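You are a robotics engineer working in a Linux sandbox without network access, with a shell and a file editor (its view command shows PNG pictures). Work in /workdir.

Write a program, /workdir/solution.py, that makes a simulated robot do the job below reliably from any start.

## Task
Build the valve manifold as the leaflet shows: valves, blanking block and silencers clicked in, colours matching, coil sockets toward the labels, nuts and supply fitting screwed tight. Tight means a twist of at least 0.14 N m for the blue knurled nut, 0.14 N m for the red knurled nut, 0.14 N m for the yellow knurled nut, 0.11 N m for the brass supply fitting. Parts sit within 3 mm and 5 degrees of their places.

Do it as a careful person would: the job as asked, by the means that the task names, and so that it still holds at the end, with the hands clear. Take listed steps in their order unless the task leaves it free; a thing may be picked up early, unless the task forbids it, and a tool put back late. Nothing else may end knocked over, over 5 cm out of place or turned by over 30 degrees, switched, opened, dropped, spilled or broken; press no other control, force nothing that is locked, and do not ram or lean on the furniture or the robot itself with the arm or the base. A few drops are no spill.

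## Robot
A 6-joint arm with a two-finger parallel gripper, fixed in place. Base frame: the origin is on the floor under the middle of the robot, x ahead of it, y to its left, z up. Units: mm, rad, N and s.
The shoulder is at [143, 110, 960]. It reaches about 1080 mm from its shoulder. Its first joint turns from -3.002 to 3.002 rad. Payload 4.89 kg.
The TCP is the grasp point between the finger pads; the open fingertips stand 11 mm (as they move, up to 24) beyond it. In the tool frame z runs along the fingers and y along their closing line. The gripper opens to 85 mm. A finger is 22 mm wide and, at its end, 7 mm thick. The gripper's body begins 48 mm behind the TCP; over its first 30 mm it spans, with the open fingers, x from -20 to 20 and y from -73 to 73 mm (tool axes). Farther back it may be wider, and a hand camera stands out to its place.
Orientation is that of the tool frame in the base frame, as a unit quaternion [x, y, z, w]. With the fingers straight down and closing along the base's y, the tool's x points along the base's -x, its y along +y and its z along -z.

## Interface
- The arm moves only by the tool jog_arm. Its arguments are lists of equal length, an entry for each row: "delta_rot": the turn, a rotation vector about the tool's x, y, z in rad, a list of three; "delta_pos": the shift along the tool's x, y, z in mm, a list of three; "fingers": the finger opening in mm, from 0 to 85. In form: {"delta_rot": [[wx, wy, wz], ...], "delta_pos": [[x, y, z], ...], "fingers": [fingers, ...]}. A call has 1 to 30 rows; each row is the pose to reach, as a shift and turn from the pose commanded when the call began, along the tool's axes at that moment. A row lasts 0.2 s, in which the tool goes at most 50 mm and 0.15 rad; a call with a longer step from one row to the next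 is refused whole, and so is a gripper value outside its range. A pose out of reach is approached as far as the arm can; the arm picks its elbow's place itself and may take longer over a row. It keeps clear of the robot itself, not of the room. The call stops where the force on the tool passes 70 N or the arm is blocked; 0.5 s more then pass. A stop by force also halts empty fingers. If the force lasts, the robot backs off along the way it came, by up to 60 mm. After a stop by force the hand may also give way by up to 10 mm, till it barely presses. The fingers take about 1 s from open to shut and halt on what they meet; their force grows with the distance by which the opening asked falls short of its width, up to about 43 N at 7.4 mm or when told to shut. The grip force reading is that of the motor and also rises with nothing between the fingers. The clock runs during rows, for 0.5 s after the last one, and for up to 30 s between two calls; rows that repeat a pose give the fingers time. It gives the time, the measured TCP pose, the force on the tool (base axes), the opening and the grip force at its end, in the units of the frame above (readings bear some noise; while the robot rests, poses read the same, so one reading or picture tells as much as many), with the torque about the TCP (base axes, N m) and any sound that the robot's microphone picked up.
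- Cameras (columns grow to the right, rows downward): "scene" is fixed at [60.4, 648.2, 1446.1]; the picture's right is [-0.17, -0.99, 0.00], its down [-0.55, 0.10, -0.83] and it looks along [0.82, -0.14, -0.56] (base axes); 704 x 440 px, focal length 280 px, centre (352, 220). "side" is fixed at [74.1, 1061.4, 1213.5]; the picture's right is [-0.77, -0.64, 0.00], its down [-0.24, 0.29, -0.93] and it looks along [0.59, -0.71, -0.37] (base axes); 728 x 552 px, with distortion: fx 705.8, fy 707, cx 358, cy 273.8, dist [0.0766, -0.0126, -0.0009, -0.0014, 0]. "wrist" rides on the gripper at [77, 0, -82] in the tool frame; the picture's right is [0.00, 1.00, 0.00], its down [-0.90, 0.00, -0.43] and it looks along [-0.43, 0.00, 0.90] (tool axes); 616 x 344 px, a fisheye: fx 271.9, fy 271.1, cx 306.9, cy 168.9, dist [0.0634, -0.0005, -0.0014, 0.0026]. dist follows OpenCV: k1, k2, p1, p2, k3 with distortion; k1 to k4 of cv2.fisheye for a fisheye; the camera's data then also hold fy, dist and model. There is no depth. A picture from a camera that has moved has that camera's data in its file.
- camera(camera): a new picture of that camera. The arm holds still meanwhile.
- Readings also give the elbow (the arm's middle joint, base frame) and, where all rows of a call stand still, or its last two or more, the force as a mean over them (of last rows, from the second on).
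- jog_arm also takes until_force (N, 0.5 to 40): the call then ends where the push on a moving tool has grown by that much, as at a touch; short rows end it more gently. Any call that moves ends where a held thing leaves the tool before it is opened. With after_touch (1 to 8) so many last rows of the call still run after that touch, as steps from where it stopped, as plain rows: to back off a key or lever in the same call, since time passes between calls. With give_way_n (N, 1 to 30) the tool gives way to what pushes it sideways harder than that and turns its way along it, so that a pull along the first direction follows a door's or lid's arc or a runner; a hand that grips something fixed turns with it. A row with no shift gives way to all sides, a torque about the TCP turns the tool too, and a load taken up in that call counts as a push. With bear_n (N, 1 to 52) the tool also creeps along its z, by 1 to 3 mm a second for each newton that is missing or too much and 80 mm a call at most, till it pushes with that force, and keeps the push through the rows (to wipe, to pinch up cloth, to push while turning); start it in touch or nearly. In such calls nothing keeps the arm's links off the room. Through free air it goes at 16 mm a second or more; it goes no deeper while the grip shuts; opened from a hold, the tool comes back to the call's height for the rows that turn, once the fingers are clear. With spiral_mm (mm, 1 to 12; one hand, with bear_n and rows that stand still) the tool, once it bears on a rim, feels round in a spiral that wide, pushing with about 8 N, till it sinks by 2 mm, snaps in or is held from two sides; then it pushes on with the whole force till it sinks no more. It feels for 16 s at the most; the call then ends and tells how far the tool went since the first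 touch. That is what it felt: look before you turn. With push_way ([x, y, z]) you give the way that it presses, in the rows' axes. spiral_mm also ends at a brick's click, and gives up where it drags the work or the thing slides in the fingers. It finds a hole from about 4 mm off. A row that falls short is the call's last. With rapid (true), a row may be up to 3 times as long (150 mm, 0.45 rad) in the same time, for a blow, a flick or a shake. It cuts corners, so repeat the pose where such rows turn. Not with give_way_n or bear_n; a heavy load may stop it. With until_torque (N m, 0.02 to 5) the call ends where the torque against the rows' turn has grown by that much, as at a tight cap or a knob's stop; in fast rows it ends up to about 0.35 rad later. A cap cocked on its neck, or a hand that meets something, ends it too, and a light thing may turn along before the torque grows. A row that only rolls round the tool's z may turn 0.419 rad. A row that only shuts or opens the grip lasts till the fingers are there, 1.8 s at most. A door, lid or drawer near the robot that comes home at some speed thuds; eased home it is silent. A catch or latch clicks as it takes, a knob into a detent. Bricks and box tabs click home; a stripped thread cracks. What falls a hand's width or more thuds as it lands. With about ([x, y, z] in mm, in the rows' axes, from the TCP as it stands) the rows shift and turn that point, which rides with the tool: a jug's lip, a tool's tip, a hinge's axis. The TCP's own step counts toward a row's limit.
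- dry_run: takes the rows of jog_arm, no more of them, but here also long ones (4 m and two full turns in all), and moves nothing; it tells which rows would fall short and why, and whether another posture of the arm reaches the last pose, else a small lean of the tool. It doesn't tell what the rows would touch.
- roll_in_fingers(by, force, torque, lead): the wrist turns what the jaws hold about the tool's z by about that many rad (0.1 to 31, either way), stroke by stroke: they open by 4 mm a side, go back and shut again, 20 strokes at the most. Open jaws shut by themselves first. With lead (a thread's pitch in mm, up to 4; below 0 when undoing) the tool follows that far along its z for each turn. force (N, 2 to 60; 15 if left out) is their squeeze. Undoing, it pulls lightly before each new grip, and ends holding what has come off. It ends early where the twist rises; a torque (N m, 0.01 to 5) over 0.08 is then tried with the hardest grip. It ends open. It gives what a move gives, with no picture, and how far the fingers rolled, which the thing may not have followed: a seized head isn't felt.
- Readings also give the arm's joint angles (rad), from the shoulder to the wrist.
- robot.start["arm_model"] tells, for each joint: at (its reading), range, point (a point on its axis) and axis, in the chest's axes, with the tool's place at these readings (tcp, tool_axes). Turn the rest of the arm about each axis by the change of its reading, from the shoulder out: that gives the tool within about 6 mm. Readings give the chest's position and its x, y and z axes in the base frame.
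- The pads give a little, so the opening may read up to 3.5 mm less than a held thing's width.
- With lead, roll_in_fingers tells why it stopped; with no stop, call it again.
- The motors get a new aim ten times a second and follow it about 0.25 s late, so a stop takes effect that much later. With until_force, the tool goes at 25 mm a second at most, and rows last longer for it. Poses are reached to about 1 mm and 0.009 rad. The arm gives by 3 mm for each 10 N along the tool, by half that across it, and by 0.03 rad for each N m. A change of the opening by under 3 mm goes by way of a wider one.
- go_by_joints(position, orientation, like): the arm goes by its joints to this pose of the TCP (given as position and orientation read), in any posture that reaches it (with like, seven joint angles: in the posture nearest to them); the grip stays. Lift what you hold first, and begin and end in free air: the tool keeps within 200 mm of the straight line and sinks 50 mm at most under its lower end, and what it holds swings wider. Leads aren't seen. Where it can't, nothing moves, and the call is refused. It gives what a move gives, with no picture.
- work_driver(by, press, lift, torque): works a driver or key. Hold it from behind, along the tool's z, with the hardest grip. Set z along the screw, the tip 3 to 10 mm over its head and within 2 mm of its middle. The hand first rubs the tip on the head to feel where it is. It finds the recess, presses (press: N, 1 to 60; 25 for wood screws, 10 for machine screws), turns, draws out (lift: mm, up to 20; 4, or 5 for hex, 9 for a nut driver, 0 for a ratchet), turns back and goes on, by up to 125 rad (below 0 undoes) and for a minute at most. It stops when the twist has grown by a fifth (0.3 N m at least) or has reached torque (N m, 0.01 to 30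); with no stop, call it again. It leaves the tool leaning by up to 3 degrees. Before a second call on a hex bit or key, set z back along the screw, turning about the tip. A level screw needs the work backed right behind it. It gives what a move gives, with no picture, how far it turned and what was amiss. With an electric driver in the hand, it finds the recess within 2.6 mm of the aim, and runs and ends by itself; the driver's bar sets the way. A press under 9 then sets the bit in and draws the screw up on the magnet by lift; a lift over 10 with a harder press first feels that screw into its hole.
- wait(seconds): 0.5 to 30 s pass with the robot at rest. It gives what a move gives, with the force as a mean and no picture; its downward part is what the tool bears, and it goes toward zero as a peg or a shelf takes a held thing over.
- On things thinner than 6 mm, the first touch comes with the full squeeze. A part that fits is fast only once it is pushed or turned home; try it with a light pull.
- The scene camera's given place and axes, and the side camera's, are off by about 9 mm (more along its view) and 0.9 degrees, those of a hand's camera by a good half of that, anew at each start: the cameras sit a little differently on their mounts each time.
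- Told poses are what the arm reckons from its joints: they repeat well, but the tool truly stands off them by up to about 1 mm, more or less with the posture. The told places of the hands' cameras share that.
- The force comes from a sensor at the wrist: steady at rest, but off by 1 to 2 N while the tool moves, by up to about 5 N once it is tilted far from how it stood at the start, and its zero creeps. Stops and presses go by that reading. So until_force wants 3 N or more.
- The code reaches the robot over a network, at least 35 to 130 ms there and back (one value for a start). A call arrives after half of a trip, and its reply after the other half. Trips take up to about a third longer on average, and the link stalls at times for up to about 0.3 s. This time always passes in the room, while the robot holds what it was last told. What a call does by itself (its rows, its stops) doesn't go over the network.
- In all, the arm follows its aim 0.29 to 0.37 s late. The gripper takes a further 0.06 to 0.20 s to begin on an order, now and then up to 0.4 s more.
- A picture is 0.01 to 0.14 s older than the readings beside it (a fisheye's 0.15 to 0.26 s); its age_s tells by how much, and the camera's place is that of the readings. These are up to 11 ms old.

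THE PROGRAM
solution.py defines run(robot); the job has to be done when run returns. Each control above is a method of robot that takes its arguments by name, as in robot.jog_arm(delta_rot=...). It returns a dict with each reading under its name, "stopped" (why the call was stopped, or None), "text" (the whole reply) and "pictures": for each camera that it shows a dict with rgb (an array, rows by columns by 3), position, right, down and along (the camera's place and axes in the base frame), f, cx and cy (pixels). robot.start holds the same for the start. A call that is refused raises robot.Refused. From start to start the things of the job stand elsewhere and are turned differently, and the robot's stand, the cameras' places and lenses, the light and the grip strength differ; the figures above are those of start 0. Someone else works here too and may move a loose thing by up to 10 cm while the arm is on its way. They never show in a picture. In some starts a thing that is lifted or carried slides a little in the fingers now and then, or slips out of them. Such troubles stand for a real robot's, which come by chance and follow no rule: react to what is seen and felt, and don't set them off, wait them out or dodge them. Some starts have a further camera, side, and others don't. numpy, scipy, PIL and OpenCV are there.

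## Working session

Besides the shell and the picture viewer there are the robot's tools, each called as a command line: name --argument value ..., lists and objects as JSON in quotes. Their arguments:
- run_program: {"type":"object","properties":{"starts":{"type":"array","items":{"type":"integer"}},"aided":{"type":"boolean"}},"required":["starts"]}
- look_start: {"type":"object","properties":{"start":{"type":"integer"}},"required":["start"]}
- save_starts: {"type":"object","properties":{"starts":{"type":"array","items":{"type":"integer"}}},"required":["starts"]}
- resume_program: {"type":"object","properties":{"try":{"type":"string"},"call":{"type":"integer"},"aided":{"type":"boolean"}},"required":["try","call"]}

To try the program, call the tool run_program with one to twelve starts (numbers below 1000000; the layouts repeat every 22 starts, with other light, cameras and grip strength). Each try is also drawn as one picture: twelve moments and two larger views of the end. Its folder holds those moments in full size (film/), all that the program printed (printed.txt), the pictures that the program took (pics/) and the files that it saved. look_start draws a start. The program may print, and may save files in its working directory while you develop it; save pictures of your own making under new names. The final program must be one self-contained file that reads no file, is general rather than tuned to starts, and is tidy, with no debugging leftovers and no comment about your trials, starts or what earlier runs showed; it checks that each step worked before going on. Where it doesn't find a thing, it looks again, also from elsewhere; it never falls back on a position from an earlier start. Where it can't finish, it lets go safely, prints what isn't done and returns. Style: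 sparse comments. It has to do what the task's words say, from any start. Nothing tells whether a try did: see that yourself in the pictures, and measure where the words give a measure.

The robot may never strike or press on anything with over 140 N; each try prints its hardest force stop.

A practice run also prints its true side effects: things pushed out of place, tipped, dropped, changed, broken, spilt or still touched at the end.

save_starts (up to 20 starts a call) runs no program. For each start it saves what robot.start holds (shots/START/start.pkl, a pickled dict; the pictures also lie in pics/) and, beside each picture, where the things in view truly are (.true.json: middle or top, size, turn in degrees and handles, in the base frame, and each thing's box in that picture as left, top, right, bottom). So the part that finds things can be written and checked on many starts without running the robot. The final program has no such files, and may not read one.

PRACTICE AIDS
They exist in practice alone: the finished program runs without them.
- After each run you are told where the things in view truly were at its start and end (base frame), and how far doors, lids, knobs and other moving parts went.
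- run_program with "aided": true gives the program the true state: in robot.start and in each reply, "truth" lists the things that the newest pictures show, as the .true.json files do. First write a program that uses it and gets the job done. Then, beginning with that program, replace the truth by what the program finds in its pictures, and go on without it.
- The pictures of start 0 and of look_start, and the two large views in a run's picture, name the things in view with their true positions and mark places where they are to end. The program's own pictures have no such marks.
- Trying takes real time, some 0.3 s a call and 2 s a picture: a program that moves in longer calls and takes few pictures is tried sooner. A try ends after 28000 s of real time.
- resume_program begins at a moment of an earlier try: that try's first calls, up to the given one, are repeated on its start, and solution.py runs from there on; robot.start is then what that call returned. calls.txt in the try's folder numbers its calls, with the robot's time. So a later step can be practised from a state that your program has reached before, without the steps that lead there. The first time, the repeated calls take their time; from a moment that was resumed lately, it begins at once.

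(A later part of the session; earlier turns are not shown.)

```bash
cd /workdir && cat src/b_arm.py src/c_view.py
```

```text
# ---------------------------------------------------------------- the arm

CAMERA_AT = np.array([77.0, 0.0, -82.0])
# How far the grip is shut beyond a part's width. A harder grip would shoot a slipping part away.
SQUEEZE = 3.5


def fingertip(opening):
    """How far the fingertips stand beyond the TCP."""
    return 24 - 13 * (max(opening - 12, 0) / 73) ** 2.3


def grid(xs, ys, zs, radius):
    return [(x, y, z, radius) for x in xs for y in ys for z in zs]


def chain(a, b, radius, gap):
    n = int(np.ceil(norm(np.subtract(b, a)) / gap)) + 1
    return [(*p, radius) for p in np.linspace(a, b, n)]


@functools.lru_cache(maxsize=None)
def hand_balls(opening):
    """The hand as balls (x, y, z, radius) in the tool frame."""
    y, z = opening / 2, fingertip(opening)
    half = grid(np.linspace(-11, 11, 7), (y, y + 3.5, y + 7), (z,), 0)
    half += grid((-7.5, -2.5, 2.5, 7.5), (y + 3.5,), z - np.array([3.5, 8, 13, 19, 25, 32]), 3.5)
    half += grid((-7, 0, 7), (y + 10,), z - np.array([9, 15, 22, 30]), 4)
    half += grid((-6, 6), (y + 10, y + 18, y + 26), (z - 45,), 9)
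    for x in (-5, 5):
        half += chain((x, y + 26, z - 45), (x, 58, z - 92), 11, 12)
    for x in (-11, 11):
        half += chain((x, y + 6, z - 48), (x, 14, -60), 9, 12)
    balls = half + [(x, -y, z, r) for x, y, z, r in half]
    balls += grid((-10, 10), (-24, -8, 8, 24), (-58, -74, -90), 11)
    balls += chain((0, 0, -120), (0, 0, -200), 42, 20)
    balls += grid((-42,), (-6, 6), (-90, -108), 17)
    balls += grid((78, 88), (-6, 6), (-93, -105), 14) + chain((45, 0, -124), (75, 0, -112), 10, 12)
    balls = np.array(balls)
    balls[balls[:, 2] < -55, 3] += 3
    return balls


def hand_outline(opening):
    """What of the hand its camera sees, as a shape in the tool frame."""
    y, z = opening / 2, fingertip(opening)
    solids = [box(42, 80, -100, -47, BLACK)]
    for s in (-1, 1):
        solids += [box(23, 8, z - 38, z + 0.5, BLACK, y=s * (y + 3.7)),
                   box(23, 9, z - 38, z - 3, BLACK, y=s * (y + 11)),
                   box(30, 36, z - 60, z - 33, BLACK, y=s * (y + 18)),
                   box(40, 62, z - 100, z - 47, BLACK, y=s * (y / 2 + 35))]
    return Shape(solids, 30)


class Kinematics:
    """The arm's inverse kinematics in its elbow-up posture, from its given model."""

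    def __init__(self, start):
        model = start['arm_model']
        point = np.array(model['point']) + start['chest position']
        axis = np.array(model['axis'])
        self.base = point[0]
        self.upper = norm(np.cross(point[3] - point[1], axis[1]))
        self.fore = norm(np.cross(point[4] - point[3], axis[1]))
        wrist = point[5] + axis[5] * ((point[6] - point[5]) @ axis[5])
        self.aside = (wrist - self.base) @ axis[1]
        self.link = norm(np.cross(wrist - point[4], axis[1]))
        self.tool = norm(np.array(model['tcp']) + start['chest position'] - wrist)
        self.limits = np.array(model['range'])

    def posture(self, at, along):
        """For tool places and directions: ease of reach, the tool's x at zero roll, links as balls."""
        wrist = at - self.tool * along
        d = wrist - self.base
        swing = np.arctan2(d[:, 1], d[:, 0]) - np.arcsin(np.minimum(self.aside / norm(d[:, :2]), 1))
        out = np.c_[np.cos(swing), np.sin(swing), 0 * swing]
        across = np.cross(UP, out)
        zero = np.cross(across, along)
        knuckle = wrist + self.link * unit(zero)
        r, z = ((knuckle - self.base) * out).sum(1), (knuckle - self.base)[:, 2]
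        span = np.hypot(r, z)
        bend = np.arccos(np.clip((span ** 2 - self.upper ** 2 - self.fore ** 2)
                                 / (2 * self.upper * self.fore), -1, 1))
        lean = np.arctan2(r, z) - np.arctan2(self.fore * np.sin(bend), self.upper + self.fore * np.cos(bend))
        ease = np.min([bend - 0.25, 2.6 - bend, norm(zero) - 0.45, self.limits[0, 1] - 0.05 - abs(swing),
                       1.15 - np.arcsin(np.clip(abs(unit(zero)[:, 2]), 0, 1))], 0)
        elbow = self.base + self.upper * (out * np.sin(lean)[:, None] + UP * np.cos(lean)[:, None])
        end = knuckle - self.aside * across
        centres = [wrist, wrist - 25 * unit(zero), (wrist + knuckle) / 2, knuckle, (knuckle + end) / 2]
        centres += [end + (elbow - end) * t for t in np.linspace(0, 1, 7)]
        return ease, unit(zero), np.stack(centres, 1)

    def check(self, poses):
        """For tool poses: ease of reach (below zero: out of reach), the last joint's roll, the links."""
        ease, zero, links = self.posture(poses[:, :3, 3], poses[:, :3, 2])
        roll = np.arctan2(-(zero * poses[:, :3, 1]).sum(1), (zero * poses[:, :3, 0]).sum(1))
        return np.minimum(ease, self.limits[6, 1] - 0.06 - abs(roll)), roll, links

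    def between(self, A, B, t):
        a, b = A[:3, 3] - self.base, B[:3, 3] - self.base
        ends = np.array([[norm(v[:2]), np.arctan2(v[1], v[0]), v[2]] for v in (a, b)])
        r, w, z = (ends[0] + np.outer(t, ends[1] - ends[0])).T
        at = self.base + np.c_[r * np.cos(w), r * np.sin(w), z]
        along = unit(A[:3, 2] + np.outer(t, B[:3, 2] - A[:3, 2]))
        rolls = self.check(np.array([A, B]))[1]
        roll = (rolls[0] + t * (rolls[1] - rolls[0]))[:, None]
        zero = self.posture(at, along)[1]
        x = zero * np.cos(roll) + np.cross(along, zero) * np.sin(roll)
        poses = np.tile(np.eye(4), (len(t), 1, 1))
        poses[:, :3] = np.stack([x, np.cross(along, x), along, at], -1)
        return poses

    def arc(self, A, B, step):
        """The poses of a move round the base that keeps the last joint in its range."""
        t = np.linspace(0, 1, 100)
        poses = self.between(A, B, t)
        turns = Rotation.from_matrix(poses[:, :3, :3])
        rows = np.r_[0, np.cumsum(np.maximum(norm(np.diff(poses[:, :3, 3], axis=0)) / step,
                                             (turns[:-1].inv() * turns[1:]).magnitude() / min(step / 200, 0.13)))]
        return self.between(A, B, np.interp(np.linspace(0, rows[-1], int(rows[-1]) + 2)[1:], rows, t))


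def line(A, B, step=45.0, turn=0.13):
    """The poses of a straight move, without the first."""
    w = turn_between(A, B)
    n = int(max(1, np.ceil(norm(B[:3, 3] - A[:3, 3]) / step), np.ceil(norm(w) / turn)))
    return [shifted(A @ frame(turn=w * t), (B[:3, 3] - A[:3, 3]) * t) for t in np.arange(1, n + 1) / n]


class Arm:
    """The robot's controls, in the frame in which the hand camera's places are told."""

    def __init__(self, robot):
        self.robot = robot
        self.kinematics = Kinematics(robot.start)
        self.reading = robot.start
        self.opening = float(min(85, robot.start['grip_width']))
        self.offsets = []
        self.offset = np.zeros(3)
        self.sounds = ''
        self.holds = 0
        self.knocks = 0

    @property
    def pose(self):
        turn = Rotation.from_quat(self.reading['orientation']).as_rotvec()
        return frame(np.array(self.reading['position']) + self.offset, turn)

    @property
    def width(self):
        return self.reading['grip_width']

    def call(self, control, **arguments):
        """Uses one of the robot's controls. Returns why it stopped, if it did."""
        try:
            self.reading = getattr(self.robot, control)(**arguments)
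        except self.robot.Refused as refusal:
            raise Failed(f'{control} was refused: {refusal}') from refusal
        self.sounds += f' {self.reading.get("heard") or ""}'
        stopped = self.reading['stopped']
        if self.holds and (self.width < self.holds - SQUEEZE / 2 or 'left the tool' in (stopped or '')):
            self.holds = 0
            raise Failed('the part slipped out of the fingers')
        return stopped

    def jog(self, poses, openings=None, origin=None, **options):
        """One call along the poses."""
        origin = self.pose if origin is None else origin
        if openings is None:
            openings = [self.opening] * len(poses)
        self.opening = openings[-1]
        rows = [inverse(origin) @ T for T in poses]
        return self.call('jog_arm', delta_rot=[turn_between(origin, T).tolist() for T in poses],
                         delta_pos=[row[:3, 3].tolist() for row in rows],
                         fingers=[float(opening) for opening in openings], **options)

    def follow(self, poses, openings=None):
        """Goes along any number of poses and comes to rest."""
        poses = list(poses) + [poses[-1]] * 2
        openings = list(openings or [self.opening])
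        openings += openings[-1:] * (len(poses) - len(openings))
        origin = self.pose
        while poses:
            n = 1
            while n < min(30, len(poses)) and norm(turn_between(origin, poses[n])) < 2.9:
                n += 1
            stopped = self.jog(poses[:n], openings[:n], origin)
            if stopped:
                self.knocks += 'force' in stopped
                raise Failed('a move stopped: ' + stopped)
            origin, poses, openings = poses[n - 1], poses[n:], openings[n:]

    def move(self, T, step=20.0):
        self.follow(line(self.pose, T, step))

    def align(self, T):
        for _ in range(3):
            if norm(self.pose[:3, 3] - T[:3, 3]) + 30 * norm(turn_between(self.pose, T)) > 0.5:
                self.move(T)

    def feel(self, T, force, step):
        """A straight move that ends at a touch. Tells whether it touched."""
        step = max(step, norm(T[:3, 3] - self.pose[:3, 3]) / 29)
        return bool(self.jog(line(self.pose, T, step), until_force=force))

    def grip(self, *openings):
        self.jog([self.pose] * len(openings), list(openings))

    def picture(self):
        picture = self.robot.camera(camera='wrist')['pictures']['wrist']
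        told = np.array(self.reading['position']) + self.pose[:3, :3] @ CAMERA_AT
        self.offsets.append(picture['position'] - told)
        self.offset = np.mean(self.offsets[-6:], 0)
        return picture


# ---------------------------------------------------------------- pictures

class View:
    """A picture with its camera. mount corrects the told camera pose."""

    def __init__(self, picture, mount=np.zeros(6), hand=None, opening=85.0):
        self.rgb = np.asarray(picture['rgb'])
        self.size = np.array(self.rgb.shape[1::-1])
        self.focal = np.array([picture['f'], picture.get('fy', picture['f'])])
        self.centre = np.array([picture['cx'], picture['cy']])
        self.fisheye = picture.get('model') == 'fisheye'
        k = picture.get('dist', np.zeros(5))
        self.bulge = np.r_[k[3], k[2], k[1], k[0], 1] if self.fisheye else np.r_[k[1], k[0], 1]
        axes = np.array([picture['right'], picture['down'], picture['along']]).T
        self.told = frame(picture['position'], Rotation.from_matrix(axes).as_rotvec())
        self.hand, self.opening = hand, opening
        self.smooth = cv2.GaussianBlur(self.rgb.astype(np.float32), (0, 0), 0.7)
        self.colours = self._balanced()
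        self.likeliest = None
        self.remount(mount)

    def _balanced(self):
        """Log red / green, log blue / green and log brightness, against the bench's green mat."""
        r, g, b = np.log(self.smooth + 8).transpose(2, 0, 1)
        colours = np.dstack([r - g, b - g, (r + g + b) / 3])
        mat = (g - (r + b) / 2 > 0.08) & (abs(r - b) < 0.2)
        return colours - (np.median(colours[mat], 0) if mat.sum() > 2000 else np.float32([-0.15, -0.12, 4.7]))

    def remount(self, mount):
        self.pose = self.told @ frame(mount[:3], mount[3:])
        self.eye = self.pose[:3, 3]
        self._clear = None

    def project(self, points):
        q = (points - self.eye) @ self.pose[:3, :3]
        r = np.hypot(q[..., 0], q[..., 1]) + 1e-9
        t = np.arctan2(r, q[..., 2]) if self.fisheye else r / np.maximum(q[..., 2], 1e-3)
        return q[..., :2] * (t * np.polyval(self.bulge, t * t) / r)[..., None] * self.focal + self.centre

    def rays(self, pixels):
        m = (pixels - self.centre) / self.focal
        t = r = norm(m) + 1e-9
        for _ in range(6):
            t = r / np.polyval(self.bulge, t * t)
        t = t if self.fisheye else np.arctan(t)
        return np.concatenate([m * (np.sin(t) / r)[..., None], np.cos(t)[..., None]], -1) @ self.pose[:3, :3].T

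    def on_level(self, pixels, z):
        rays = self.rays(pixels)
        return self.eye + rays * ((z - self.eye[2]) / np.minimum(rays[..., 2], -1e-3))[..., None]

    @property
    def pixels(self):
        return np.dstack(np.meshgrid(np.arange(self.size[0]), np.arange(self.size[1]))).astype(float)

    @property
    def clear(self):
        """Where the picture is not taken up by the hand or by the lens's rim."""
        if self._clear is None:
            pixels = self.pixels
            self._clear = (norm(pixels - self.centre) < 1.17 * self.focal[0]) | (not self.fisheye)
            if self.hand is not None:
                to_tool = inverse(self.hand)
                lower = slice(self.size[1] // 2, None)
                rays = self.rays(pixels[lower]) @ to_tool[:3, :3].T
                self._clear[lower] &= hand_outline(self.opening).cast(carry(to_tool, self.eye), rays)[1] < 0
            self._clear[[0, 1, -2, -1]] = self._clear[:, [0, 1, -2, -1]] = False
        return self._clear

    def read(self, image, pixels):
        """The nearest values; outside the picture, those of its border."""
        at = np.clip(np.rint(pixels), 0, self.size - 1).astype(int)
        return image[at[..., 1], at[..., 0]]


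def edges(view, shape, T, reach, others=()):
    """Matches a model's edge points with the picture's edges, within reach pixels across them.

    Gives the points, their normals in the picture, the matched pixels and the edges' strength.
    """
    points, tangents = shape.outline(carry(inverse(T), view.eye))
    world = carry(T, points)
    pixels = view.project(world)
    along = view.project(carry(T, points + 0.2 * tangents)) - pixels
    seen = view.read(view.clear, pixels) & (norm(along) > 0.02)
    for other in others:
        back = inverse(other.pose)
        seen &= ~other.shape.hides(carry(back, world + unit(view.eye - world)), carry(back, view.eye))
    points, pixels, normals = points[seen], pixels[seen], unit(along[seen])[:, ::-1] * [-1, 1]
    if not len(points):
        return points, normals, pixels, np.zeros(0)
    steps = np.arange(-reach - 1, reach + 1.01, 0.5)
    at = (pixels[:, None] + steps[:, None] * normals[:, None]).astype(np.float32)
    profile = np.sqrt(cv2.remap(view.smooth, at[..., 0], at[..., 1], cv2.INTER_LINEAR,
                                borderMode=cv2.BORDER_REPLICATE))
    slope, steps = norm(profile[:, 2:] - profile[:, :-2]), steps[1:-1]
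    inner = slope[:, 1:-1]
    merit = np.where((inner >= slope[:, :-2]) & (inner > slope[:, 2:]), inner, 0)
    best = (merit * np.exp(-(steps[1:-1] / reach) ** 2)).argmax(1)
    row = np.arange(len(best))
    before, peak, after = (slope[row, best + k] for k in range(3))
    found = steps[best + 1] + np.clip(0.25 * (before - after) / (before - 2 * peak + after - 1e-9), -0.5, 0.5)
    return points, normals, pixels + found[:, None] * normals, merit[row, best]


def find_stripes(view):
    """Poses of the manifold from its row of blue, red and yellow stripes, the likeliest first."""
    hue, saturation, value = cv2.split(cv2.cvtColor(view.rgb, cv2.COLOR_RGB2HSV))
    vivid = (saturation > 75) & (value > 45) & view.clear
    patches = []
    for mask in ((hue > 98) & (hue < 120), (hue > 165) | (hue < 7), (hue > 15) & (hue < 34)):
        count, labels = cv2.connectedComponents((mask & vivid).astype(np.uint8))
        found = []
        for k in np.flatnonzero(np.bincount(labels.ravel())[1:] >= 8) + 1:
            points = view.on_level(np.argwhere(labels == k)[:, ::-1].astype(float), TABLE + DECK)[:, :2]
            (x, y), sides, _ = cv2.minAreaRect(points.astype(np.float32))
            if 35 < max(sides) < 100 and 8 < min(sides) < 50:
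                found.append((np.array([x, y]), abs(max(sides) - 62) + abs(min(sides) - 23)))
        patches.append(found)
    options = []
    for (blue, a), (red, b), (yellow, c) in itertools.product(*patches):
        flaw = abs(norm(yellow - blue) - 96) + 2 * norm((blue + yellow) / 2 - red)
        if flaw < 30:
            x = unit(yellow - blue)
            T = frame([*((blue + red + yellow) / 3 - STATION[RED] * x), TABLE], UP * np.arctan2(x[1], x[0]))
            options.append((flaw + (a + b + c) / 3, T))
    return sorted(options, key=lambda option: option[0])


def find_manifold(views):
    """The manifold's rough pose on which most views agree, or None."""
    options = sorted((option for view in views for option in find_stripes(view)), key=lambda option: option[0])
    poses = [T for _, T in options]
    return max(poses, key=lambda T: sum(norm(T[:3, 3] - other[:3, 3]) < 60 for other in poses), default=None)


def calibrate(views, T):
    """Fits the hand camera's mount and the manifold's pose to views from several sides."""
    spread = np.array([8, 8, 8, 0.015, 0.015, 0.015])

    def pose(x):
        return T @ frame([x[6], x[7], 0], UP * x[8])

    def solve(x, matches, scale):
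        def misfit(x):
            errors = [x[:6] / spread]
            for view, (points, normals, pixels) in matches:
                view.remount(x[:6])
                errors.append(((view.project(carry(pose(x), points)) - pixels) * normals).sum(1))
            return np.concatenate(errors)
        result = least_squares(misfit, x, loss='soft_l1' if scale > 2 else 'cauchy', f_scale=scale,
                               x_scale=np.r_[spread, 8, 8, 0.02])
        return result.x, misfit(result.x)[6:]

    marks = np.array([(STATION[paint], y, DECK) for paint in (BLUE, YELLOW) for y in (-30, 30)] * 2)
    matches = []
    for view in views:
        for _, seen in find_stripes(view)[:1]:
            if norm(seen[:3, 3] - T[:3, 3]) < 40:
                matches.append((view, (marks, np.repeat(np.eye(2), 4, 0), view.project(carry(seen, marks)))))
    if len(matches) < 2:
        raise Failed('the manifold was seen too seldom')
    x, errors = solve(np.zeros(9), matches, 3)
    for reach in (6, 4, 3, 2, 2):
        matches = []
        for view in views:
            view.remount(x[:6])
            points, normals, pixels, strength = edges(view, MANIFOLD_TOP, pose(x), reach)
            good = (strength > 0.4) & (norm(carry(pose(x), points) - view.eye) < 420)
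            matches.append((view, (points[good], normals[good], pixels[good])))
        x, errors = solve(x, matches, reach / 4)
    if len(errors) < 400 or np.median(abs(errors)) > 0.6:
        raise Failed('the manifold does not fit its pictures')
    return x[:6], pose(x)
```

```bash
cd /workdir && cat src/d_see.py
```

```text
# ---------------------------------------------------------------- finding things

# For each paint: its brightnesses, its two hues at these, and the spread of either hue.
PALETTE = {
    GREEN: ((-0.5, 0.2), (-0.01, 0.03), (0.0, 0.01), 0.025, 0.025),
    RED: ((-0.95, -0.4, 0.0, 0.25), (0.5, 0.93, 0.93, 0.55), (0.28, 0.16, 0.12, 0.1), 0.17, 0.05),
    YELLOW: ((-0.65, -0.1, 0.25, 0.65), (0.17, 0.31, 0.3, 0.15), (-0.22, -0.64, -0.62, -0.3), 0.05, 0.13),
    BLUE: ((-0.9, -0.3, 0.1, 0.35), (-0.2, -0.28, -0.26, -0.12), (0.39, 0.49, 0.49, 0.35), 0.1, 0.055),
    CYAN: ((-0.55, -0.05, 0.3), (-0.23, -0.27, -0.13), (0.26, 0.26, 0.24), 0.07, 0.04),
    BRONZE: ((-0.65, -0.25, 0.15), (0.27, 0.37, 0.38), (-0.06, -0.15, -0.21), 0.045, 0.055),
    BRASS: ((-0.75, -0.45, -0.2, 0.35), (0.03, 0.07, 0.16, 0.17), (0.0, -0.01, -0.04, -0.04), 0.05, 0.05),
    BLACK: ((-1.1, -0.5), (0.04, 0.1), (0.29, 0.17), 0.04, 0.055),
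    GREY: ((-0.5, 0.2), (0.08, 0.12), (0.15, 0.11), 0.025, 0.03),
    WHITE: ((-0.15, 0.25, 0.75), (0.1, 0.13, 0.15), (0.06, 0.07, 0.09), 0.03, 0.035),
    CREAM: ((0.0, 0.5), (0.16, 0.19), (-0.02, -0.02), 0.025, 0.025),
    METAL: ((-0.75, -0.1, 0.6), (0.08, 0.13, 0.14), (0.15, 0.11, 0.09), 0.04, 0.045),
    SLATE: ((-0.65, -0.1), (0.08, 0.13), (0.19, 0.13), 0.025, 0.03),
    PAPER: ((0.0, 0.8), (0.15, 0.15), (0.06, 0.08), 0.03, 0.035),
}
SURE = 3.0
FREE = np.eye(6)
FLAT = FREE[[0, 1, 5]]


def likelihood(colours, paint):
    levels, reds, blues, red_spread, blue_spread = PALETTE[paint]
    red, blue, level = np.moveaxis(colours, -1, 0)
    off = (((red - np.interp(level, levels, reds)) / red_spread) ** 2
           + ((blue - np.interp(level, levels, blues)) / blue_spread) ** 2
           + ((level - np.clip(level, levels[0], levels[-1])) / 0.08) ** 2)
    scale = red_spread * blue_spread * (levels[-1] - levels[0] + 0.2)
    return np.maximum(-3.5 * np.log1p(off / 4) - np.log(scale), 0)


class Thing:
    """Something on the bench.

    rests are the ways it can lie, its usual one first. hint is the way its z points, if that is known.
    """

    def __init__(self, name, shape, paints=(), rests=(np.eye(4),), pose=None):
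        self.name, self.shape, self.paints, self.rests, self.pose = name, shape, paints, rests, pose
        self.hint = np.zeros(3)

    @property
    def middle(self):
        return carry(self.pose, self.shape.middle)

    def distance(self, points):
        return self.shape.distance(carry(inverse(self.pose), points))

    def cast(self, origin, rays):
        back = inverse(self.pose)
        return self.shape.cast(carry(back, origin), rays @ back[:3, :3].T)


class Part(Thing):
    """A piece of the kit.

    seat is its place in the manifold's frame. It first meets its guide entry mm above that,
    and can be pushed on to thread mm above it. clicks tells whether it snaps in.
    spots and grabs are where it was put and how it was reached for; a retry prefers others.
    """

    def __init__(self, name, shape, paints, seat, entry, thread=0.0, clicks=False):
        rests = [np.eye(4), turned(x=90), turned(x=180)]
        if not shape.round:
            rests += [turned(x=-90), turned(y=90), turned(y=-90)]
        super().__init__(name, shape, paints, [posed(shape, rest, UP * height(shape, rest)) for rest in rests])
        self.seat, self.entry, self.thread, self.clicks = frame(seat), entry, thread, clicks
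        self.topples = shape.round and not shape.disc
        self.carried = self.placed = self.done = False
        self.spots, self.grabs = [], []


def posed(shape, turn, middle):
    return shifted(turn, middle - carry(turn, shape.middle))


def height(shape, turn):
    """How high the shape's middle is when it lies in this turn."""
    return ((shape.middle - shape.edge) @ turn[2, :3]).max()


def level(others, points):
    """The height of what lies under the points."""
    above = points * [1, 1, 0] + UP * 2000
    depths = [other.cast(above, -UP)[0] for other in others]
    return np.maximum(2000 - np.min(depths, 0), TABLE)


def evidence(view, pixels, paints, others, distance):
    """For a grid of pixels: how much likelier each paint is than what is known to be behind."""
    rays = view.rays(pixels)
    depth, backdrop = np.full(rays.shape[:2], np.inf), np.full(rays.shape[:2], MIXED)
    for other in others:
        to = other.middle - view.eye
        near = rays @ to > np.sqrt(max(to @ to - other.shape.radius ** 2, 0)) - 1e9 * (norm(to) < other.shape.radius)
        if near.any():
            t, paint = other.cast(view.eye, rays[near])
            backdrop[near] = np.where(t < depth[near], np.where(paint == PAPER, MIXED, paint), backdrop[near])
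            depth[near] = np.minimum(t, depth[near])
    colours = view.read(view.colours, pixels)
    if view.likeliest is None:
        view.likeliest = np.max([likelihood(view.colours, paint) for paint in PALETTE], 0)
    likeliest = view.read(view.likeliest, pixels)
    known = np.maximum(likeliest - SURE, 0)
    for paint in np.unique(backdrop):
        there = cv2.dilate((backdrop == paint).astype(np.uint8), np.ones((3, 3))) > 0
        likely = likeliest[there] if paint == MIXED else likelihood(colours[there], paint)
        if paint == SLATE:
            # Grey and black parts differ from this tray by their brightness alone.
            relief = colours[there, 2] - np.median(colours[backdrop == paint, 2])
            likely = likely - (relief / np.where(relief > 0, 0.17, 0.22)) ** 2
        known[there] = np.maximum(known[there], likely)
    seen = view.read(view.clear, pixels) & (depth > distance)
    # Brass mirrors what is around it, so no colour speaks much against it.
    votes = [np.clip(likelihood(colours, paint) - known, -0.4 if paint == BRASS else -SURE, SURE) for paint in paints]
    return np.array(votes) * seen, seen


def sights(views, point, count):
    """The nearest views that show a point."""
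    showing = [view for view in views if view.read(view.clear, view.project(point))]
    return sorted(showing, key=lambda view: norm(view.eye - point))[:count]


def scores(thing, views, others, middle, turns, offsets, cells):
    """How well a thing's colours fit the views, by turn and offset: scores and qualities (up to 1)."""
    shape = thing.shape
    turns = np.array(turns)
    total, area, weights = (np.zeros((len(turns), len(offsets))) for _ in range(3))
    for view in views:
        distance, centre = norm(middle - view.eye), view.project(middle)
        step = 2.4 * shape.radius * view.focal[0] / distance / cells
        shifts = np.rint((view.project(middle + offsets) - centre) / step).astype(int)
        pad = min(abs(shifts).max(), 2 * cells)
        shifts = np.clip(shifts, -pad, pad) + pad
        ticks = (np.arange(cells + 2 * pad) - pad - (cells - 1) / 2) * step
        pixels = centre + np.dstack(np.meshgrid(ticks, ticks))
        votes, seen = evidence(view, pixels, shape.paints, others, distance - 0.3 * shape.radius)
        stray = np.maximum(votes[[shape.paints.index(paint) for paint in thing.paints]].max(0), 0)
        rays = view.rays(pixels[pad:pad + cells, pad:pad + cells]).reshape(-1, 3)
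        origins = (view.eye - middle) @ turns[:, :3, :3] + shape.middle
        paints = shape.cast(origins[:, None], rays @ turns[:, :3, :3])[1].reshape(-1, cells, cells)
        inside = paints >= 0
        around = binary_dilation(inside, np.ones((1, 3, 3)), cells // 16) & ~inside

        def summed(masks, maps):
            windows = sliding_window_view(maps, (cells, cells), (-2, -1))[:, shifts[:, 1], shifts[:, 0]]
            return np.tensordot(np.float32(masks), np.float32(windows), ((0, 2, 3), (0, 2, 3)))

        weight = (100 / distance / cells) ** 2
        total += weight * summed([paints == paint for paint in shape.paints] + [around], np.r_[votes, [-stray / 2]])
        area += weight * summed([inside], seen[None])
        weights += weight * inside.sum((1, 2))[:, None]
    return total, total / (SURE * np.maximum(area, weights / 2) + 1e-9)


def match(thing, views, others, middle, turns, offsets, cells):
    """The best of these turns and offsets for a thing: its score, its quality and its pose."""
    total, quality = scores(thing, views, others, middle, turns, offsets, cells)
    i, k = np.unravel_index(total.argmax(), total.shape)
    return total[i, k], quality[i, k], posed(thing.shape, turns[i], middle + offsets[k])


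def colour_match(thing, T, views, others):
    return match(thing, views, others, carry(T, thing.shape.middle), [turn_of(T)], np.zeros((1, 3)), 48)[:2]


def lattice(reach, count, upward=0):
    ticks = np.linspace(-reach, reach, count)
    return np.array(list(itertools.product(ticks, ticks, ticks if upward else [0])))


def heat(paints, views, others, points):
    """How well the paints show at the points of a level grid."""
    votes, sightings = 0, 0
    for view in views:
        distance = norm(points - view.eye)
        found, seen = evidence(view, view.project(points), paints, others, distance - 25)
        votes = votes + np.maximum(found.max(0), -1) / distance ** 2
        sightings = sightings + seen / distance ** 2
    return votes / (sightings + 1e-5)


def candidates(thing, views, others, points, count):
    """The grid points over which the thing's paint shows best."""
    size = thing.shape.radius / norm(points[0, 1] - points[0, 0])
    heights = (8, 20, 32) if isinstance(thing, Part) else (thing.shape.high[2],)
    votes = np.max([cv2.GaussianBlur(heat(thing.paints, views, others, points + UP * z), (0, 0), size / 4)
                    for z in heights], 0)
    peaks = (votes > -0.5) & (votes == cv2.dilate(votes, np.ones((2 * int(size / 2 + 1) + 1,) * 2)))
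    return points[peaks][np.argsort(-votes[peaks])[:count]]


def find_leaflet(views, others, bench):
    """The leaflet's pose, from the line along which it stands on the bench."""
    xs, ys = np.meshgrid(np.arange(-570, 571, 6), np.arange(-250, 441, 6))
    points = carry(bench, np.dstack([xs, ys, 0 * xs]))
    votes = heat([PAPER], views, others, points)
    across = np.dstack(np.meshgrid(*[np.arange(-42, 43) * 6.0] * 2, [0]))
    options = []
    for yaw in range(-40, 41, 2):
        u, v, _ = np.moveaxis(across @ turned(z=yaw)[:3, :3], -1, 0)
        sheet = (abs(u) < 210) & (v > 0) & (v < 30)
        fits = cv2.filter2D(votes, -1, 2.0 * sheet - ((abs(u) < 240) & (abs(v) < 30)), borderType=cv2.BORDER_CONSTANT)
        options.append((fits.max() / sheet.sum(), yaw, points.reshape(-1, 3)[fits.argmax()]))
    score, yaw, foot = best_of(options)
    if score < 0.5:
        return None
    T = shifted(bench @ turned(z=yaw) @ turned(x=-LEAFLET_LEAN), foot - bench[:3, 3])
    return fit(LEAFLET, T, views, others, FLAT, (8, 5, 3))[0]


def search(thing, views, others, near, rest):
    """The score and the pose of a thing that lies near a point in the given way."""
    shape = thing.shape
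    spins = not shape.round or abs(rest[2, 2]) < 0.9
    turns = [turned(z=a) @ turn_of(rest) for a in (range(0, 360, 15) if spins else [0])]
    for reach, cells, swing in ((0.7, 20, 8), (0.3, 32, 4), (0.08, 48, 0)):
        near = near * [1, 1, 0] + UP * (level(others, near + lattice(4, 3)).min() + height(shape, rest))
        score, quality, T = match(thing, views, others, near, turns, lattice(reach * shape.radius, 9), cells)
        if quality < 0:
            break
        near = carry(T, shape.middle)
        swings = [a * swing + flip for a in (0, -1, 1, -2, 2) for flip in (0, 180)] if spins and swing else [0]
        turns = [turned(z=a) @ turn_of(T) for a in swings]
    return score, T


def fit(shape, T, views, others, moves, reaches):
    """Moves a pose onto the pictures' edges, by the given twists about the shape's middle.

    Gives the pose and the share of its outline that has an edge under it.
    """
    middle, start = carry(T, shape.middle), turn_of(T)
    give = np.r_[3, 3, 3, 0.1, 0.1, 0.1]

    def pose(x):
        twist = x @ moves * give
        return posed(shape, frame(turn=twist[3:]) @ start, middle + twist[:3])

    def misfit(x):
        T = pose(x)
        return np.concatenate([((view.project(carry(T, points)) - pixels) * normals).sum(1) * weight
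                               for view, points, normals, pixels, weight in matches] + [0.3 * x])

    x = np.zeros(len(moves))
    for reach in reaches:
        found = [(view, *edges(view, shape, pose(x), reach, others)) for view in views]
        matches = [(*match, np.minimum(strength / 0.8, 1)) for *match, strength in found]
        x = least_squares(misfit, x, loss='cauchy', f_scale=max(reach / 4, 0.5), max_nfev=8).x
    weights = np.concatenate([match[-1] for match in matches])
    errors = misfit(x)[:len(weights)] / (weights + 1e-6)
    return pose(x), (weights / (1 + errors ** 2 / 0.5)).sum() / max(len(weights), 10)


def judge(thing, T, views, others, moves=FLAT):
    """Fits a pose to the edges. Gives its rank among poses, its merit (up to 1) and the pose."""
    if moves is FLAT and thing.shape.round and abs(T[2, 2]) > 0.99:
        moves = FLAT[:2]
    T, share = fit(thing.shape, T, views, others, moves, (6, 4, 2) if thing.shape.radius > 60 else (4, 3, 2))
    score, quality = colour_match(thing, T, views, others)
    points = carry(T, thing.shape.edge)
    odds = (1.07 if T[2, 2] > 0.8 else 1) * (1 + 0.25 * T[:3, 2] @ thing.hint)
    if min(other.distance(points).min() for other in others) < -5:
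        odds *= 0.6 if points[:, 2].min() > TABLE - 8 else 0.2
    return max(score, 0) * share * odds, np.sqrt(max(quality, 0)) * share, T


def best_of(options):
    return max(options, key=lambda option: option[0], default=(0, 0, None))


def is_uneven(shape, T, others):
    return np.ptp([level(others, carry(T, shape.edge) + side) for side in lattice(4, 2)]) > 1


def is_balanced(shape, T, others):
    """Whether a shape stands on level ground and would stay as it is."""
    points = carry(T, shape.edge)
    low = points[:, 2].min()
    foot = cv2.convexHull(np.float32(points[points[:, 2] < low + 2, :2]))
    return (abs(low - level(others, T[:3, 3])) < 2
            and cv2.pointPolygonTest(foot, tuple(carry(T, shape.middle)[:2]), True) > -2)


def leaning(thing, T, views, others, swings=(16, 16, 8, 4)):
    """The best pose near T for a thing that may be tilted, or else flat on one of the levels."""
    shape = thing.shape
    for swing in swings:
        turns = [turned(*a) @ turn_of(T) for a in lattice(swing, 3, True)]
        T = match(thing, views, others, carry(T, shape.middle), turns, lattice(swing / 4 + 1, 5, True), 40)[2]
    rank, merit, T = judge(thing, T, views, others, FREE)
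    middle, options = carry(T, shape.middle), []
    if shape.round:
        T = T @ frame(turn=UP * np.arctan2(-T[2, 0], T[2, 1]))
    for rest in thing.rests:
        down = T[:3, :3] @ rest[2, :3]
        if angle(down, UP) < 9:
            turn = frame(turn=unit(np.cross(down, UP)) * np.radians(angle(down, UP))) @ turn_of(T)
            for z in np.unique(level(others, carry(T, shape.edge)).round()) + height(shape, turn):
                if abs(z - middle[2]) < 2.5:
                    options.append(judge(thing, posed(shape, turn, [*middle[:2], z]), views, others))
    possible = is_uneven(shape, T, others) or (not options and is_balanced(shape, T, others))
    return best_of(options + [(0.85 * rank * possible, merit, T)])


def tumbled(part, T, views, others):
    """The best pose for a part found at T, of that one and of any other way in which it could be turned."""
    shape, middle = part.shape, carry(T, part.shape.middle)
    turns = np.array([turned(z=137.5 * k) @ turned(y=np.degrees(np.arccos(z))) @ turned(z=spin)
                      for k, z in enumerate(np.linspace(-1, 1, 60)) for spin in range(0, 1 if shape.round else 360, 30)])
    offsets = lattice(0.3 * shape.radius, 7, True)
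    total = scores(part, views, others, middle, turns, offsets, 24)[0]
    total[np.array([[height(shape, turn)] for turn in turns]) > middle[2] + offsets[:, 2] - TABLE + 10] = -np.inf
    options = [judge(part, T, views, others)]
    for _ in range(4):
        i, k = np.unravel_index(total.argmax(), total.shape)
        options.append(leaning(part, posed(shape, turns[i], middle + offsets[k]), views, others))
        apart = angle(turns[:, :3, :3].swapaxes(1, 2), turns[i, :3, :3].T)
        total[apart[:, 2 * shape.round:].max(1) < 45] = -np.inf
    T = best_of(options)[2]
    for axis in np.eye(3)[:1 if shape.round else 3]:
        flipped = posed(shape, turn_of(T) @ frame(turn=np.pi * axis), carry(T, shape.middle))
        options.append(leaning(part, flipped, views, others, (8, 4)))
    return best_of(options)


def find(thing, views, others, points):
    """The merit and the pose of a thing's likeliest place over a grid of points."""
    shape, best = thing.shape, (0, None)
    for near in candidates(thing, views, others, points, 4):
        near_views = sights(views, near, 5)
        if not near_views or best[0] > 0.45:
            continue
        found = [search(thing, near_views, others, near, rest) for rest in thing.rests]
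        top = max(score for score, _ in found)
        poses = [T for score, T in found if score > 0.7 * top > 0]
        poses += [T @ shape.upended for T in poses if shape.disc and abs(T[2, 2]) < 0.1]
        options = [judge(thing, T, near_views, others) for T in poses]
        if isinstance(thing, Part) and len(near_views) > 1 and any(is_uneven(shape, T, others) for *_, T in options):
            options += [leaning(thing, T, near_views, others) for _, merit, T in options if merit > 0.1]
        _, merit, T = best_of(options)
        if merit > best[0]:
            best = merit, T
    return best


def is_unmoved(part, view, others):
    """Whether a view shows a part where it is thought to be. A clear outline does, even under glare."""
    T, share = fit(part.shape, part.pose, [view], others, FLAT, (4, 3, 2))
    moved = norm(np.cross(carry(T, part.shape.middle) - part.middle, unit(view.eye - part.middle)))
    print('   hover %.2f %.2f %.1f' % (share, colour_match(part, T, [view], others)[1], moved))
    return moved < 2 and (share > 0.5 or share * np.sqrt(max(colour_match(part, T, [view], others)[1], 0)) > 0.1)


def is_upended(part, views, others):
    """Whether a nut shows its collar on top. Its faint edges never fit as well as the plain top does."""
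    upright, upended = (judge(part, T, views, others)[0] for T in (part.pose, part.pose @ part.shape.upended))
    print('   upended', round(upright / (upended + 1e-9), 2))
    return upright < 1.3 * upended


def on_guide(part, views, others, seat):
    """How far above its seat the pictures show a part on its guide, or None if it is not there."""
    best, moves = (0, None), FREE[:3] if len(views) > 1 else FREE[2:3]
    for up in np.arange(0, part.entry + 1, 3):
        T, share = fit(part.shape, shifted(seat, up * UP), views, others, moves, (3, 2))
        off = T[:3, 3] - seat[:3, 3]
        if share > 0.33 and norm(off[:2]) < 2 and off[2] > -2.5:
            quality = colour_match(part, T, views, others)[1]
            rank = share * (1 + quality) * (1 if up else 1.2)
            if quality > (-0.1 if part.clicks else 0.15) and rank > best[0]:
                best = rank, off[2], share, quality
    print('   guide', part.name, len(views), np.array(best[1:] if best[0] else []))
    return best[1]
```

```bash
cd /workdir && cat src/e_plan.py
```

```text
# ---------------------------------------------------------------- the kit and how to hold it

FINE_SPINS = np.array([turned(z=a) for a in range(0, 360, 5)])
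SPINS = FINE_SPINS[::3]


def kit():
    """The parts in the leaflet's order."""
    colours = {'blue': BLUE, 'red': RED, 'yellow': YELLOW}
    parts = [Part('supply fitting', FITTING, [CYAN, BRASS], (*SUPPLY, DECK - 8), 8, thread=5)]
    parts += [Part(f'{name} valve', valve(paint), [paint], (STATION[paint], 0, DECK), 6, clicks=True)
              for name, paint in colours.items()]
    parts += [Part('blanking block', BLANK, [GREY, WHITE], (STATION[GREY], 0, DECK), 6, clicks=True)]
    parts += [Part(f'{name} silencer', SILENCER, [BRONZE], (*hole, DECK - 12), 12, clicks=True)
              for name, hole in zip(('rear', 'front'), EXHAUSTS)]
    parts += [Part(f'coil for the {name} valve', COIL, [BLACK], (STATION[paint], STEM_Y, DECK + 26), 38)
              for name, paint in colours.items()]
    parts += [Part(f'{name} nut', nut(paint), [paint], (STATION[paint], STEM_Y, DECK + 54), 10, thread=7)
              for name, paint in colours.items()]
    return parts


@functools.lru_cache(maxsize=None)
def grasps(shape):
    """The ways to hold a shape, by its main body or a long stem: tool poses in its frame, widths, costs."""
    ways = (1, 2) if shape.disc else (1,) if shape.round else (0, 1, 2)
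    holds = [(shape.bodies[0], k, 0) for k in ways] + [(body, 1, 4) for body in shape.bodies[1:] if body[2][2] > 12]
    poses, widths, costs = [], [], []
    for (is_round, centre, half, _), k, penalty in holds:
        axes = (turned(z=90), np.eye(4), turned(x=90))[k]
        middle, width = centre.copy(), 2 * half[k]
        if is_round == (k == 2):
            middle[k], width = (shape.high + shape.low)[k] / 2, (shape.high - shape.low)[k]
        patch = half * ([0, 0, 1] if is_round and k == 1 else 1 - np.eye(3)[k])
        contact = np.unique(lattice(1, 13, True) * patch, axis=0)
        fingers, tip = hand_balls(width + 1.5), fingertip(width)
        for pitch, aside, depth in itertools.product(range(0, 360, 15), (0, -6, 6, -10, 10, -14, 14, -20, 20),
                                                     (7, 5, 3.5, 2.1, 0, -2, -5, -8)):
            G = axes @ turned(y=pitch) @ frame([aside, 0, depth - tip])
            x, _, z = carry(inverse(G), contact).T
            padded = (abs(x) < 10) & (z < tip - 2)
            span = np.hypot(np.ptp(x[padded]), np.ptp(z[padded])) if padded.mean() > 0.06 else 0
            if span < 3:
                continue
            hold = min(np.ptp(z[padded]), 14) + min(np.ptp(x[padded]), 14)
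            cost = ((28 - hold) / 12 + 2 * (span < 5) + abs(aside) / (4 if is_round else 20) + width / 50
                    + abs(depth - 5) / 20 + penalty)
            spins = FINE_SPINS if penalty else SPINS
            spins = shifted(spins @ G if is_round and k == 1 else G @ SPINS[::12], middle)
            spins = spins[(shape.distance(carry(spins, fingers[:, :3])) - fingers[:, 3]).min(1) >= 0]
            poses += list(spins)
            widths += [width] * len(spins)
            costs += [cost] * len(spins)
    return np.array(poses), np.array(widths), np.array(costs)


def is_loose(thing):
    return isinstance(thing, Part) and not thing.placed


def tilt(poses):
    return angle(poses[..., :3, 2], -UP)


def lowest(poses, balls):
    return (poses[..., 2, :3] @ balls[:, :3].T - balls[:, 3]).min(-1) + poses[..., 2, 3]


def cheapest(costs, extra, limit=np.inf):
    """The index with the least sum of cost and extra(indices), which is slow and never negative."""
    order = np.argsort(costs, kind='stable')
    best = None
    for start in range(0, len(order), 48):
        batch = order[start:start + 48]
        if costs[batch[0]] >= limit:
            break
        totals = costs[batch] + extra(batch)
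        if totals.min() < limit:
            best, limit = batch[totals.argmin()], totals.min()
    return best


Plan = collections.namedtuple('Plan', 'grasp width opening target blockers')


class Scene:
    """What is known of the bench, and moves that keep clear of it."""

    def __init__(self, kinematics):
        self.kinematics = kinematics
        self.bench = None
        self.fixtures = []
        self.parts = kit()

    def things(self, but=None):
        return [thing for thing in self.fixtures + self.parts if thing.pose is not None and thing is not but]

    def ground(self, step, centre=None, reach=np.inf):
        """A grid on the part of the bench where things may lie."""
        x, y = (0, 0) if centre is None else carry(inverse(self.bench), centre)[:2]
        xs, ys = np.arange(-565, 566, step), np.arange(-260, 331, step)
        xs, ys = np.meshgrid(xs[abs(xs - np.clip(x, -500, 500)) < reach], ys[abs(ys - np.clip(y, -200, 270)) < reach])
        return carry(self.bench, np.dstack([xs, ys, 0 * xs]))

    def gaps(self, poses, balls, things):
        """For each thing and tool pose, the room left between them; none if out of reach."""
        ease, _, links = self.kinematics.check(poses)
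        centres = np.concatenate([carry(poses, balls[:, :3]), links], 1)
        radii = np.broadcast_to(np.r_[balls[:, 3], np.full(links.shape[1], 55)], centres.shape[:2])
        gaps = []
        for thing in things + [Thing('room', KEEP_OUT, pose=self.bench)]:
            shape, local = thing.shape, carry(inverse(thing.pose), centres)
            gap = norm(local - np.clip(local, shape.low, shape.high)) - radii
            near = gap < 15
            gap[near] = shape.distance(local[near]) - radii[near]
            gaps.append(gap.min(1))
        gaps[-1][ease < 0] = -99
        return np.array(gaps)

    def crowding(self, poses, openings, things, least=1.7):
        """For each thing and pose, the cost of the hand's coming in there. Loose parts could give way."""
        gaps = np.full((len(things) + 1, len(poses)), np.inf)
        for opening, back in openings:
            for value in np.unique(opening):
                some = np.broadcast_to(opening, len(poses)) == value
                gaps[:, some] = np.minimum(gaps[:, some], self.gaps(poses[some] @ frame(-back * UP),
                                                                    hand_balls(value), things))
        barred = [20 if is_loose(thing) else np.inf for thing in things] + [np.inf]
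        return np.where(gaps < least, np.array(barred)[:, None], 1.5 * np.maximum(1 - gaps / 8, 0) ** 2)

    def awkward(self, poses):
        ease, roll, _ = self.kinematics.check(poses)
        return np.where(ease > 0.02, tilt(poses) / 25 + abs(roll) / 5 + 4 * np.maximum(0.25 - ease, 0), np.inf)

    def pick(self, part, extra, then=None, limit=np.inf):
        """The best grasp of a part as it lies. extra and then(indices) add the costs of what follows."""
        poses, widths, costs = grasps(part.shape)
        tools, things = part.pose @ poses, self.things(part)
        costs = costs + extra + self.awkward(tools) + np.where(tilt(tools) < 62, 0, np.inf)
        for grab in part.grabs:
            alike = (tools[:, :3, :3] * grab[:3, :3]).sum((1, 2)) > 2.8
            costs += 2 * (alike & (norm(tools[:, :3, 3] - grab[:3, 3]) < 25))
        spare = np.repeat([14, 9, 6], len(poses))

        def crowding(batch):
            i, opening = batch % len(poses), widths[batch % len(poses)] + spare[batch]
            cost = self.crowding(tools[i], [(widths[i], 0), (opening, 0), (opening, 15), (opening, 35)], things)
            return cost + (then(i) if then else 0)

        best = cheapest(np.tile(costs, 3) + (14 - spare) ** 2 / 30, lambda batch: crowding(batch).sum(0), limit)
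        if best is None:
            return None, None
        blockers = [thing for thing, cost in zip(things, crowding(np.array([best]))) if cost[0] >= 20]
        i = best % len(poses)
        return i, Plan(poses[i], widths[i], widths[i] + spare[best], None, blockers)

    def plan_fitting(self, part):
        """A grasp with which a part can go straight to its seat, if there is one."""
        shape, things, seat = part.shape, self.things(part), self.bench @ part.seat
        if part.pose[2, 2] < 0.9999 and not (part.topples and abs(part.pose[2, 2]) < 0.01):
            return None
        poses, widths, _ = grasps(shape)
        square = (tilt(poses) < 1) & (norm(poses[:, :2, 3]) < (0.1 if shape.round else 99))
        slanted = part.topples & (abs(tilt(poses) - 38) < 24)
        body = carry(seat, shape.edge)
        covered = [20.0 * (is_loose(thing) and thing.distance(body).min() < 4)
                   for thing in things] + [0]
        known = {}

        def seated(i):
            key = widths[i], *inverse(poses[i])[:3, 2 * shape.round:].round(2).ravel()
            if key not in known:
                tools = seat @ (SPINS if shape.round else SPINS[:1]) @ poses[i]
                costs = self.crowding(shifted(tools, UP * part.thread * slanted[i]),
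                                      [(widths[i], 0), (widths[i] + 10, 0), (widths[i] + 10, 20)], things)
                costs[-1] += self.awkward(tools)
                best = costs.sum(0).argmin()
                known[key] = costs[:, best] + covered, tools[best]
            return known[key]

        usable = (square | slanted) & (widths > 14) & (widths < 30)
        i, plan = self.pick(part, np.where(usable, 0, np.inf), lambda batch: np.array([seated(i)[0] for i in batch]).T)
        return plan and plan._replace(target=seated(i)[1] @ inverse(plan.grasp))

    def plan_move(self, part):
        """A grasp and a free spot that leave the part standing, or else nearer to that."""
        poses, widths, _ = grasps(part.shape)
        lying = part.pose[2, :3]
        rests = [rest for rest in part.rests if rest[2, :3] @ lying > 0.7 or rest[2, 2] > lying[2]]
        if part.topples and lying[2] < 0.9:
            rests = [rest for rest in part.rests[1:] if rest[2, 2] > -0.5 or lying[2] < -0.9]
        for limit in (19, np.inf):
            for rest in sorted(rests, key=lambda rest: (-round(rest[2, 2]), -rest[2, :3] @ lying)):
                tools = rest @ poses
                aloft = np.zeros(len(poses))
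                for width in np.unique(widths):
                    aloft[widths == width] = np.maximum(2 - lowest(tools[widths == width], hand_balls(width)), 0)
                gentle = (aloft < (0.1 if part.topples else 6)) & (tilt(tools) < 58)
                i, plan = self.pick(part, tilt(tools) / 25 + np.where(gentle, aloft, np.inf), limit=limit)
                target = plan and self.spot(part, rest, plan.grasp, plan.width)
                if target is not None:
                    return plan._replace(target=target)
        raise Failed(f'no way to take hold of the {part.name}')

    def overhead(self, point, hand):
        """An upright tool pose at a point, turned from hand's heading only if the arm needs that."""
        heading = turned(z=np.degrees(np.arctan2(-hand[0, 1], hand[1, 1])))
        tools = shifted(heading @ SPINS @ HAND_DOWN, point)
        return tools[np.argmin(self.awkward(tools) + 2 * (np.arange(len(tools)) > 0))]

    def spot(self, part, rest, grasp, width):
        """A pose on free, even ground to which the hand can bring a part, or None."""
        rest = shifted(rest, UP * max(2 - lowest(rest @ grasp, hand_balls(width)), 0))
        things, points = self.things(part), self.ground(10)
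        levels = level(things, points)
        even = (cv2.dilate(levels, np.ones((3, 3))) + cv2.dilate(-levels, np.ones((3, 3))) < 0.5) & (levels < TABLE + 5)
        even[:3] = even[-1] = even[:, :6] = even[:, -6:] = False
        room = 10 * cv2.distanceTransform(even.astype(np.uint8), cv2.DIST_L2, 5) + 5 - part.shape.radius
        out = norm(points[..., :2] - self.kinematics.base[:2])
        costs = (np.maximum(55 - room, 0) / 10 + norm(points - part.middle) / 300
                 + norm(points - self.bench[:3, 3]) / 300 + np.maximum(out - 750, 0) / 30)
        for earlier in part.spots:
            costs += 4 * (norm(points - earlier) < 70)
        usable = (room > 12) & (np.indices(room.shape) % 2 == 0).all(0)
        points[..., 2] = levels
        turns = np.array([turned(z=a) @ rest for a in range(0, 360, 30)])
        targets = np.concatenate([shifted(turns, point) for point in points[usable]] or [np.zeros((0, 4, 4))])
        tools = targets @ grasp
        openings = [(width, 0), (width + 14, 0), (width + 14, 30)]
        # For the next grasp a lying part should point to the robot, a standing one face as in its seat.
        outward = unit((targets[:, :3, 3] - self.kinematics.base) * [1, 1, 0])
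        along = unit(-targets[:, :3, 2] * [1, 1, 0] - UP)
        ease = self.kinematics.posture(targets[:, :3, 3] - 60 * along, along)[0]
        averted = (2 + 2 * (targets[:, :3, 2] * outward).sum(1) + 25 * np.maximum(0.2 - ease, 0)
                   + 2 * np.maximum(-targets[:, :3, 0] @ self.bench[:3, 0], 0) * rest[2, 2] ** 2)
        best = cheapest(np.repeat(costs[usable], len(turns)) + self.awkward(tools) + averted,
                        lambda batch: 3 * self.crowding(tools[batch], openings, things).sum(0), 50)
        return None if best is None else targets[best]

    def raised(self, T, z):
        """The pose brought up to a height, and drawn in as far as the arm needs."""
        T = shifted(T, UP * max(z - T[2, 3], 0))
        inward = unit((self.kinematics.base - T[:3, 3]) * [1, 1, 0])
        options = shifted(np.tile(T, (30, 1, 1)), np.outer(np.arange(30) * 8, inward))
        return options[np.argmax(self.kinematics.check(options)[0] > 0.015)]

    def passable(self, A, B, balls, things):
        """Whether a straight move keeps clear of things, or at least comes no nearer to them."""
        gaps = self.gaps(np.array([A] + line(A, B, 10)), balls, things)
        return (gaps > np.minimum(gaps[:, :1] - 1, 8)).all()

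    def way_out(self, A, balls, held):
        """The nearest pose from which the hand can rise: back along the fingers, or aside."""
        things = self.things(held)
        ways = np.vstack([-A[:3, 2], unit(lattice(1, 3) + UP / 2)])
        for T in [A] + [shifted(A, way * far) for way in ways for far in (15, 30, 50)]:
            if self.passable(A, T, balls, things) and self.passable(T, self.raised(T, TABLE + 150), balls, things):
                return T
        return A

    def route(self, A, B, balls, new_balls, held):
        """The corners of a clear way between two poses: up, across (maybe by the front) and down.

        A held part is kept low, so that it would not fall far.
        """
        things, both = self.things(held), np.vstack([balls, new_balls])
        floor = TABLE + (30 if held else 80) + max(T[2, 3] - lowest(T, both) for T in (A, B))
        floor = max(floor, min(A[2, 3], B[2, 3]))
        front = shifted(self.bench @ turned(z=90) @ HAND_DOWN, self.bench[:3, 1] * -130)
        rises = itertools.combinations_with_replacement((0, 20, 45, 80, 130, 200, 280), 2)
        ways = [(first, last, detour) for first, last in rises for detour in (0, 200) if held or first == last]
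        for first, last, detour in sorted(ways, key=sum):
            corners = [self.raised(T, floor + first) for T in ([A, front] if detour else [A])]
            corners.append(self.raised(B, floor + last))
            across = np.concatenate([self.kinematics.arc(a, b, 15) for a, b in zip(corners, corners[1:])])
            if (self.gaps(across, both, things).min() > 10 and self.passable(A, corners[0], balls, things)
                    and self.passable(B, corners[-1], new_balls, things)):
                return corners
        raise Failed('no clear way for the hand')

    def viewpoint(self, point, earlier, but):
        """A hand pose that shows a point from near by, and from another side than the earlier views."""
        sides = np.array(list(itertools.product(range(0, 360, 20), (15, 30, 45), (170, 200, 240, 300, 370))))
        poses = np.array([turned(z=heading) @ HAND_DOWN for heading in sides[:, 0]])
        slant = np.radians(sides[:, 1])
        rays = -poses[:, :3, 0] * np.sin(slant)[:, None] - UP * np.cos(slant)[:, None]
        eyes = point - rays * sides[:, 2:]
        poses = shifted(poses, eyes - poses[:, :3, :3] @ CAMERA_AT)
        costs = sides[:, 2] / 100 + abs(sides[:, 1] - 30) / 40 + self.awkward(poses)
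        costs += np.where(lowest(poses, hand_balls(85)) > TABLE + 76, 0, np.inf)
        for view in earlier:
            costs += np.maximum(42 - angle(rays, point - view.eye), 0) / 10
        around = point + lattice(7, 2, True)
        for thing in self.things(but):
            back = inverse(thing.pose)
            costs += 3 * thing.shape.hides(carry(back, around) + 0 * eyes[:, None], carry(back, eyes)[:, None]).mean(1)
        best = cheapest(costs, lambda batch: np.where(
            self.gaps(poses[batch], hand_balls(85), self.things()).min(0) > 14, 0, np.inf))
        if best is None:
            raise Failed('no place to look from')
        return poses[best]
```

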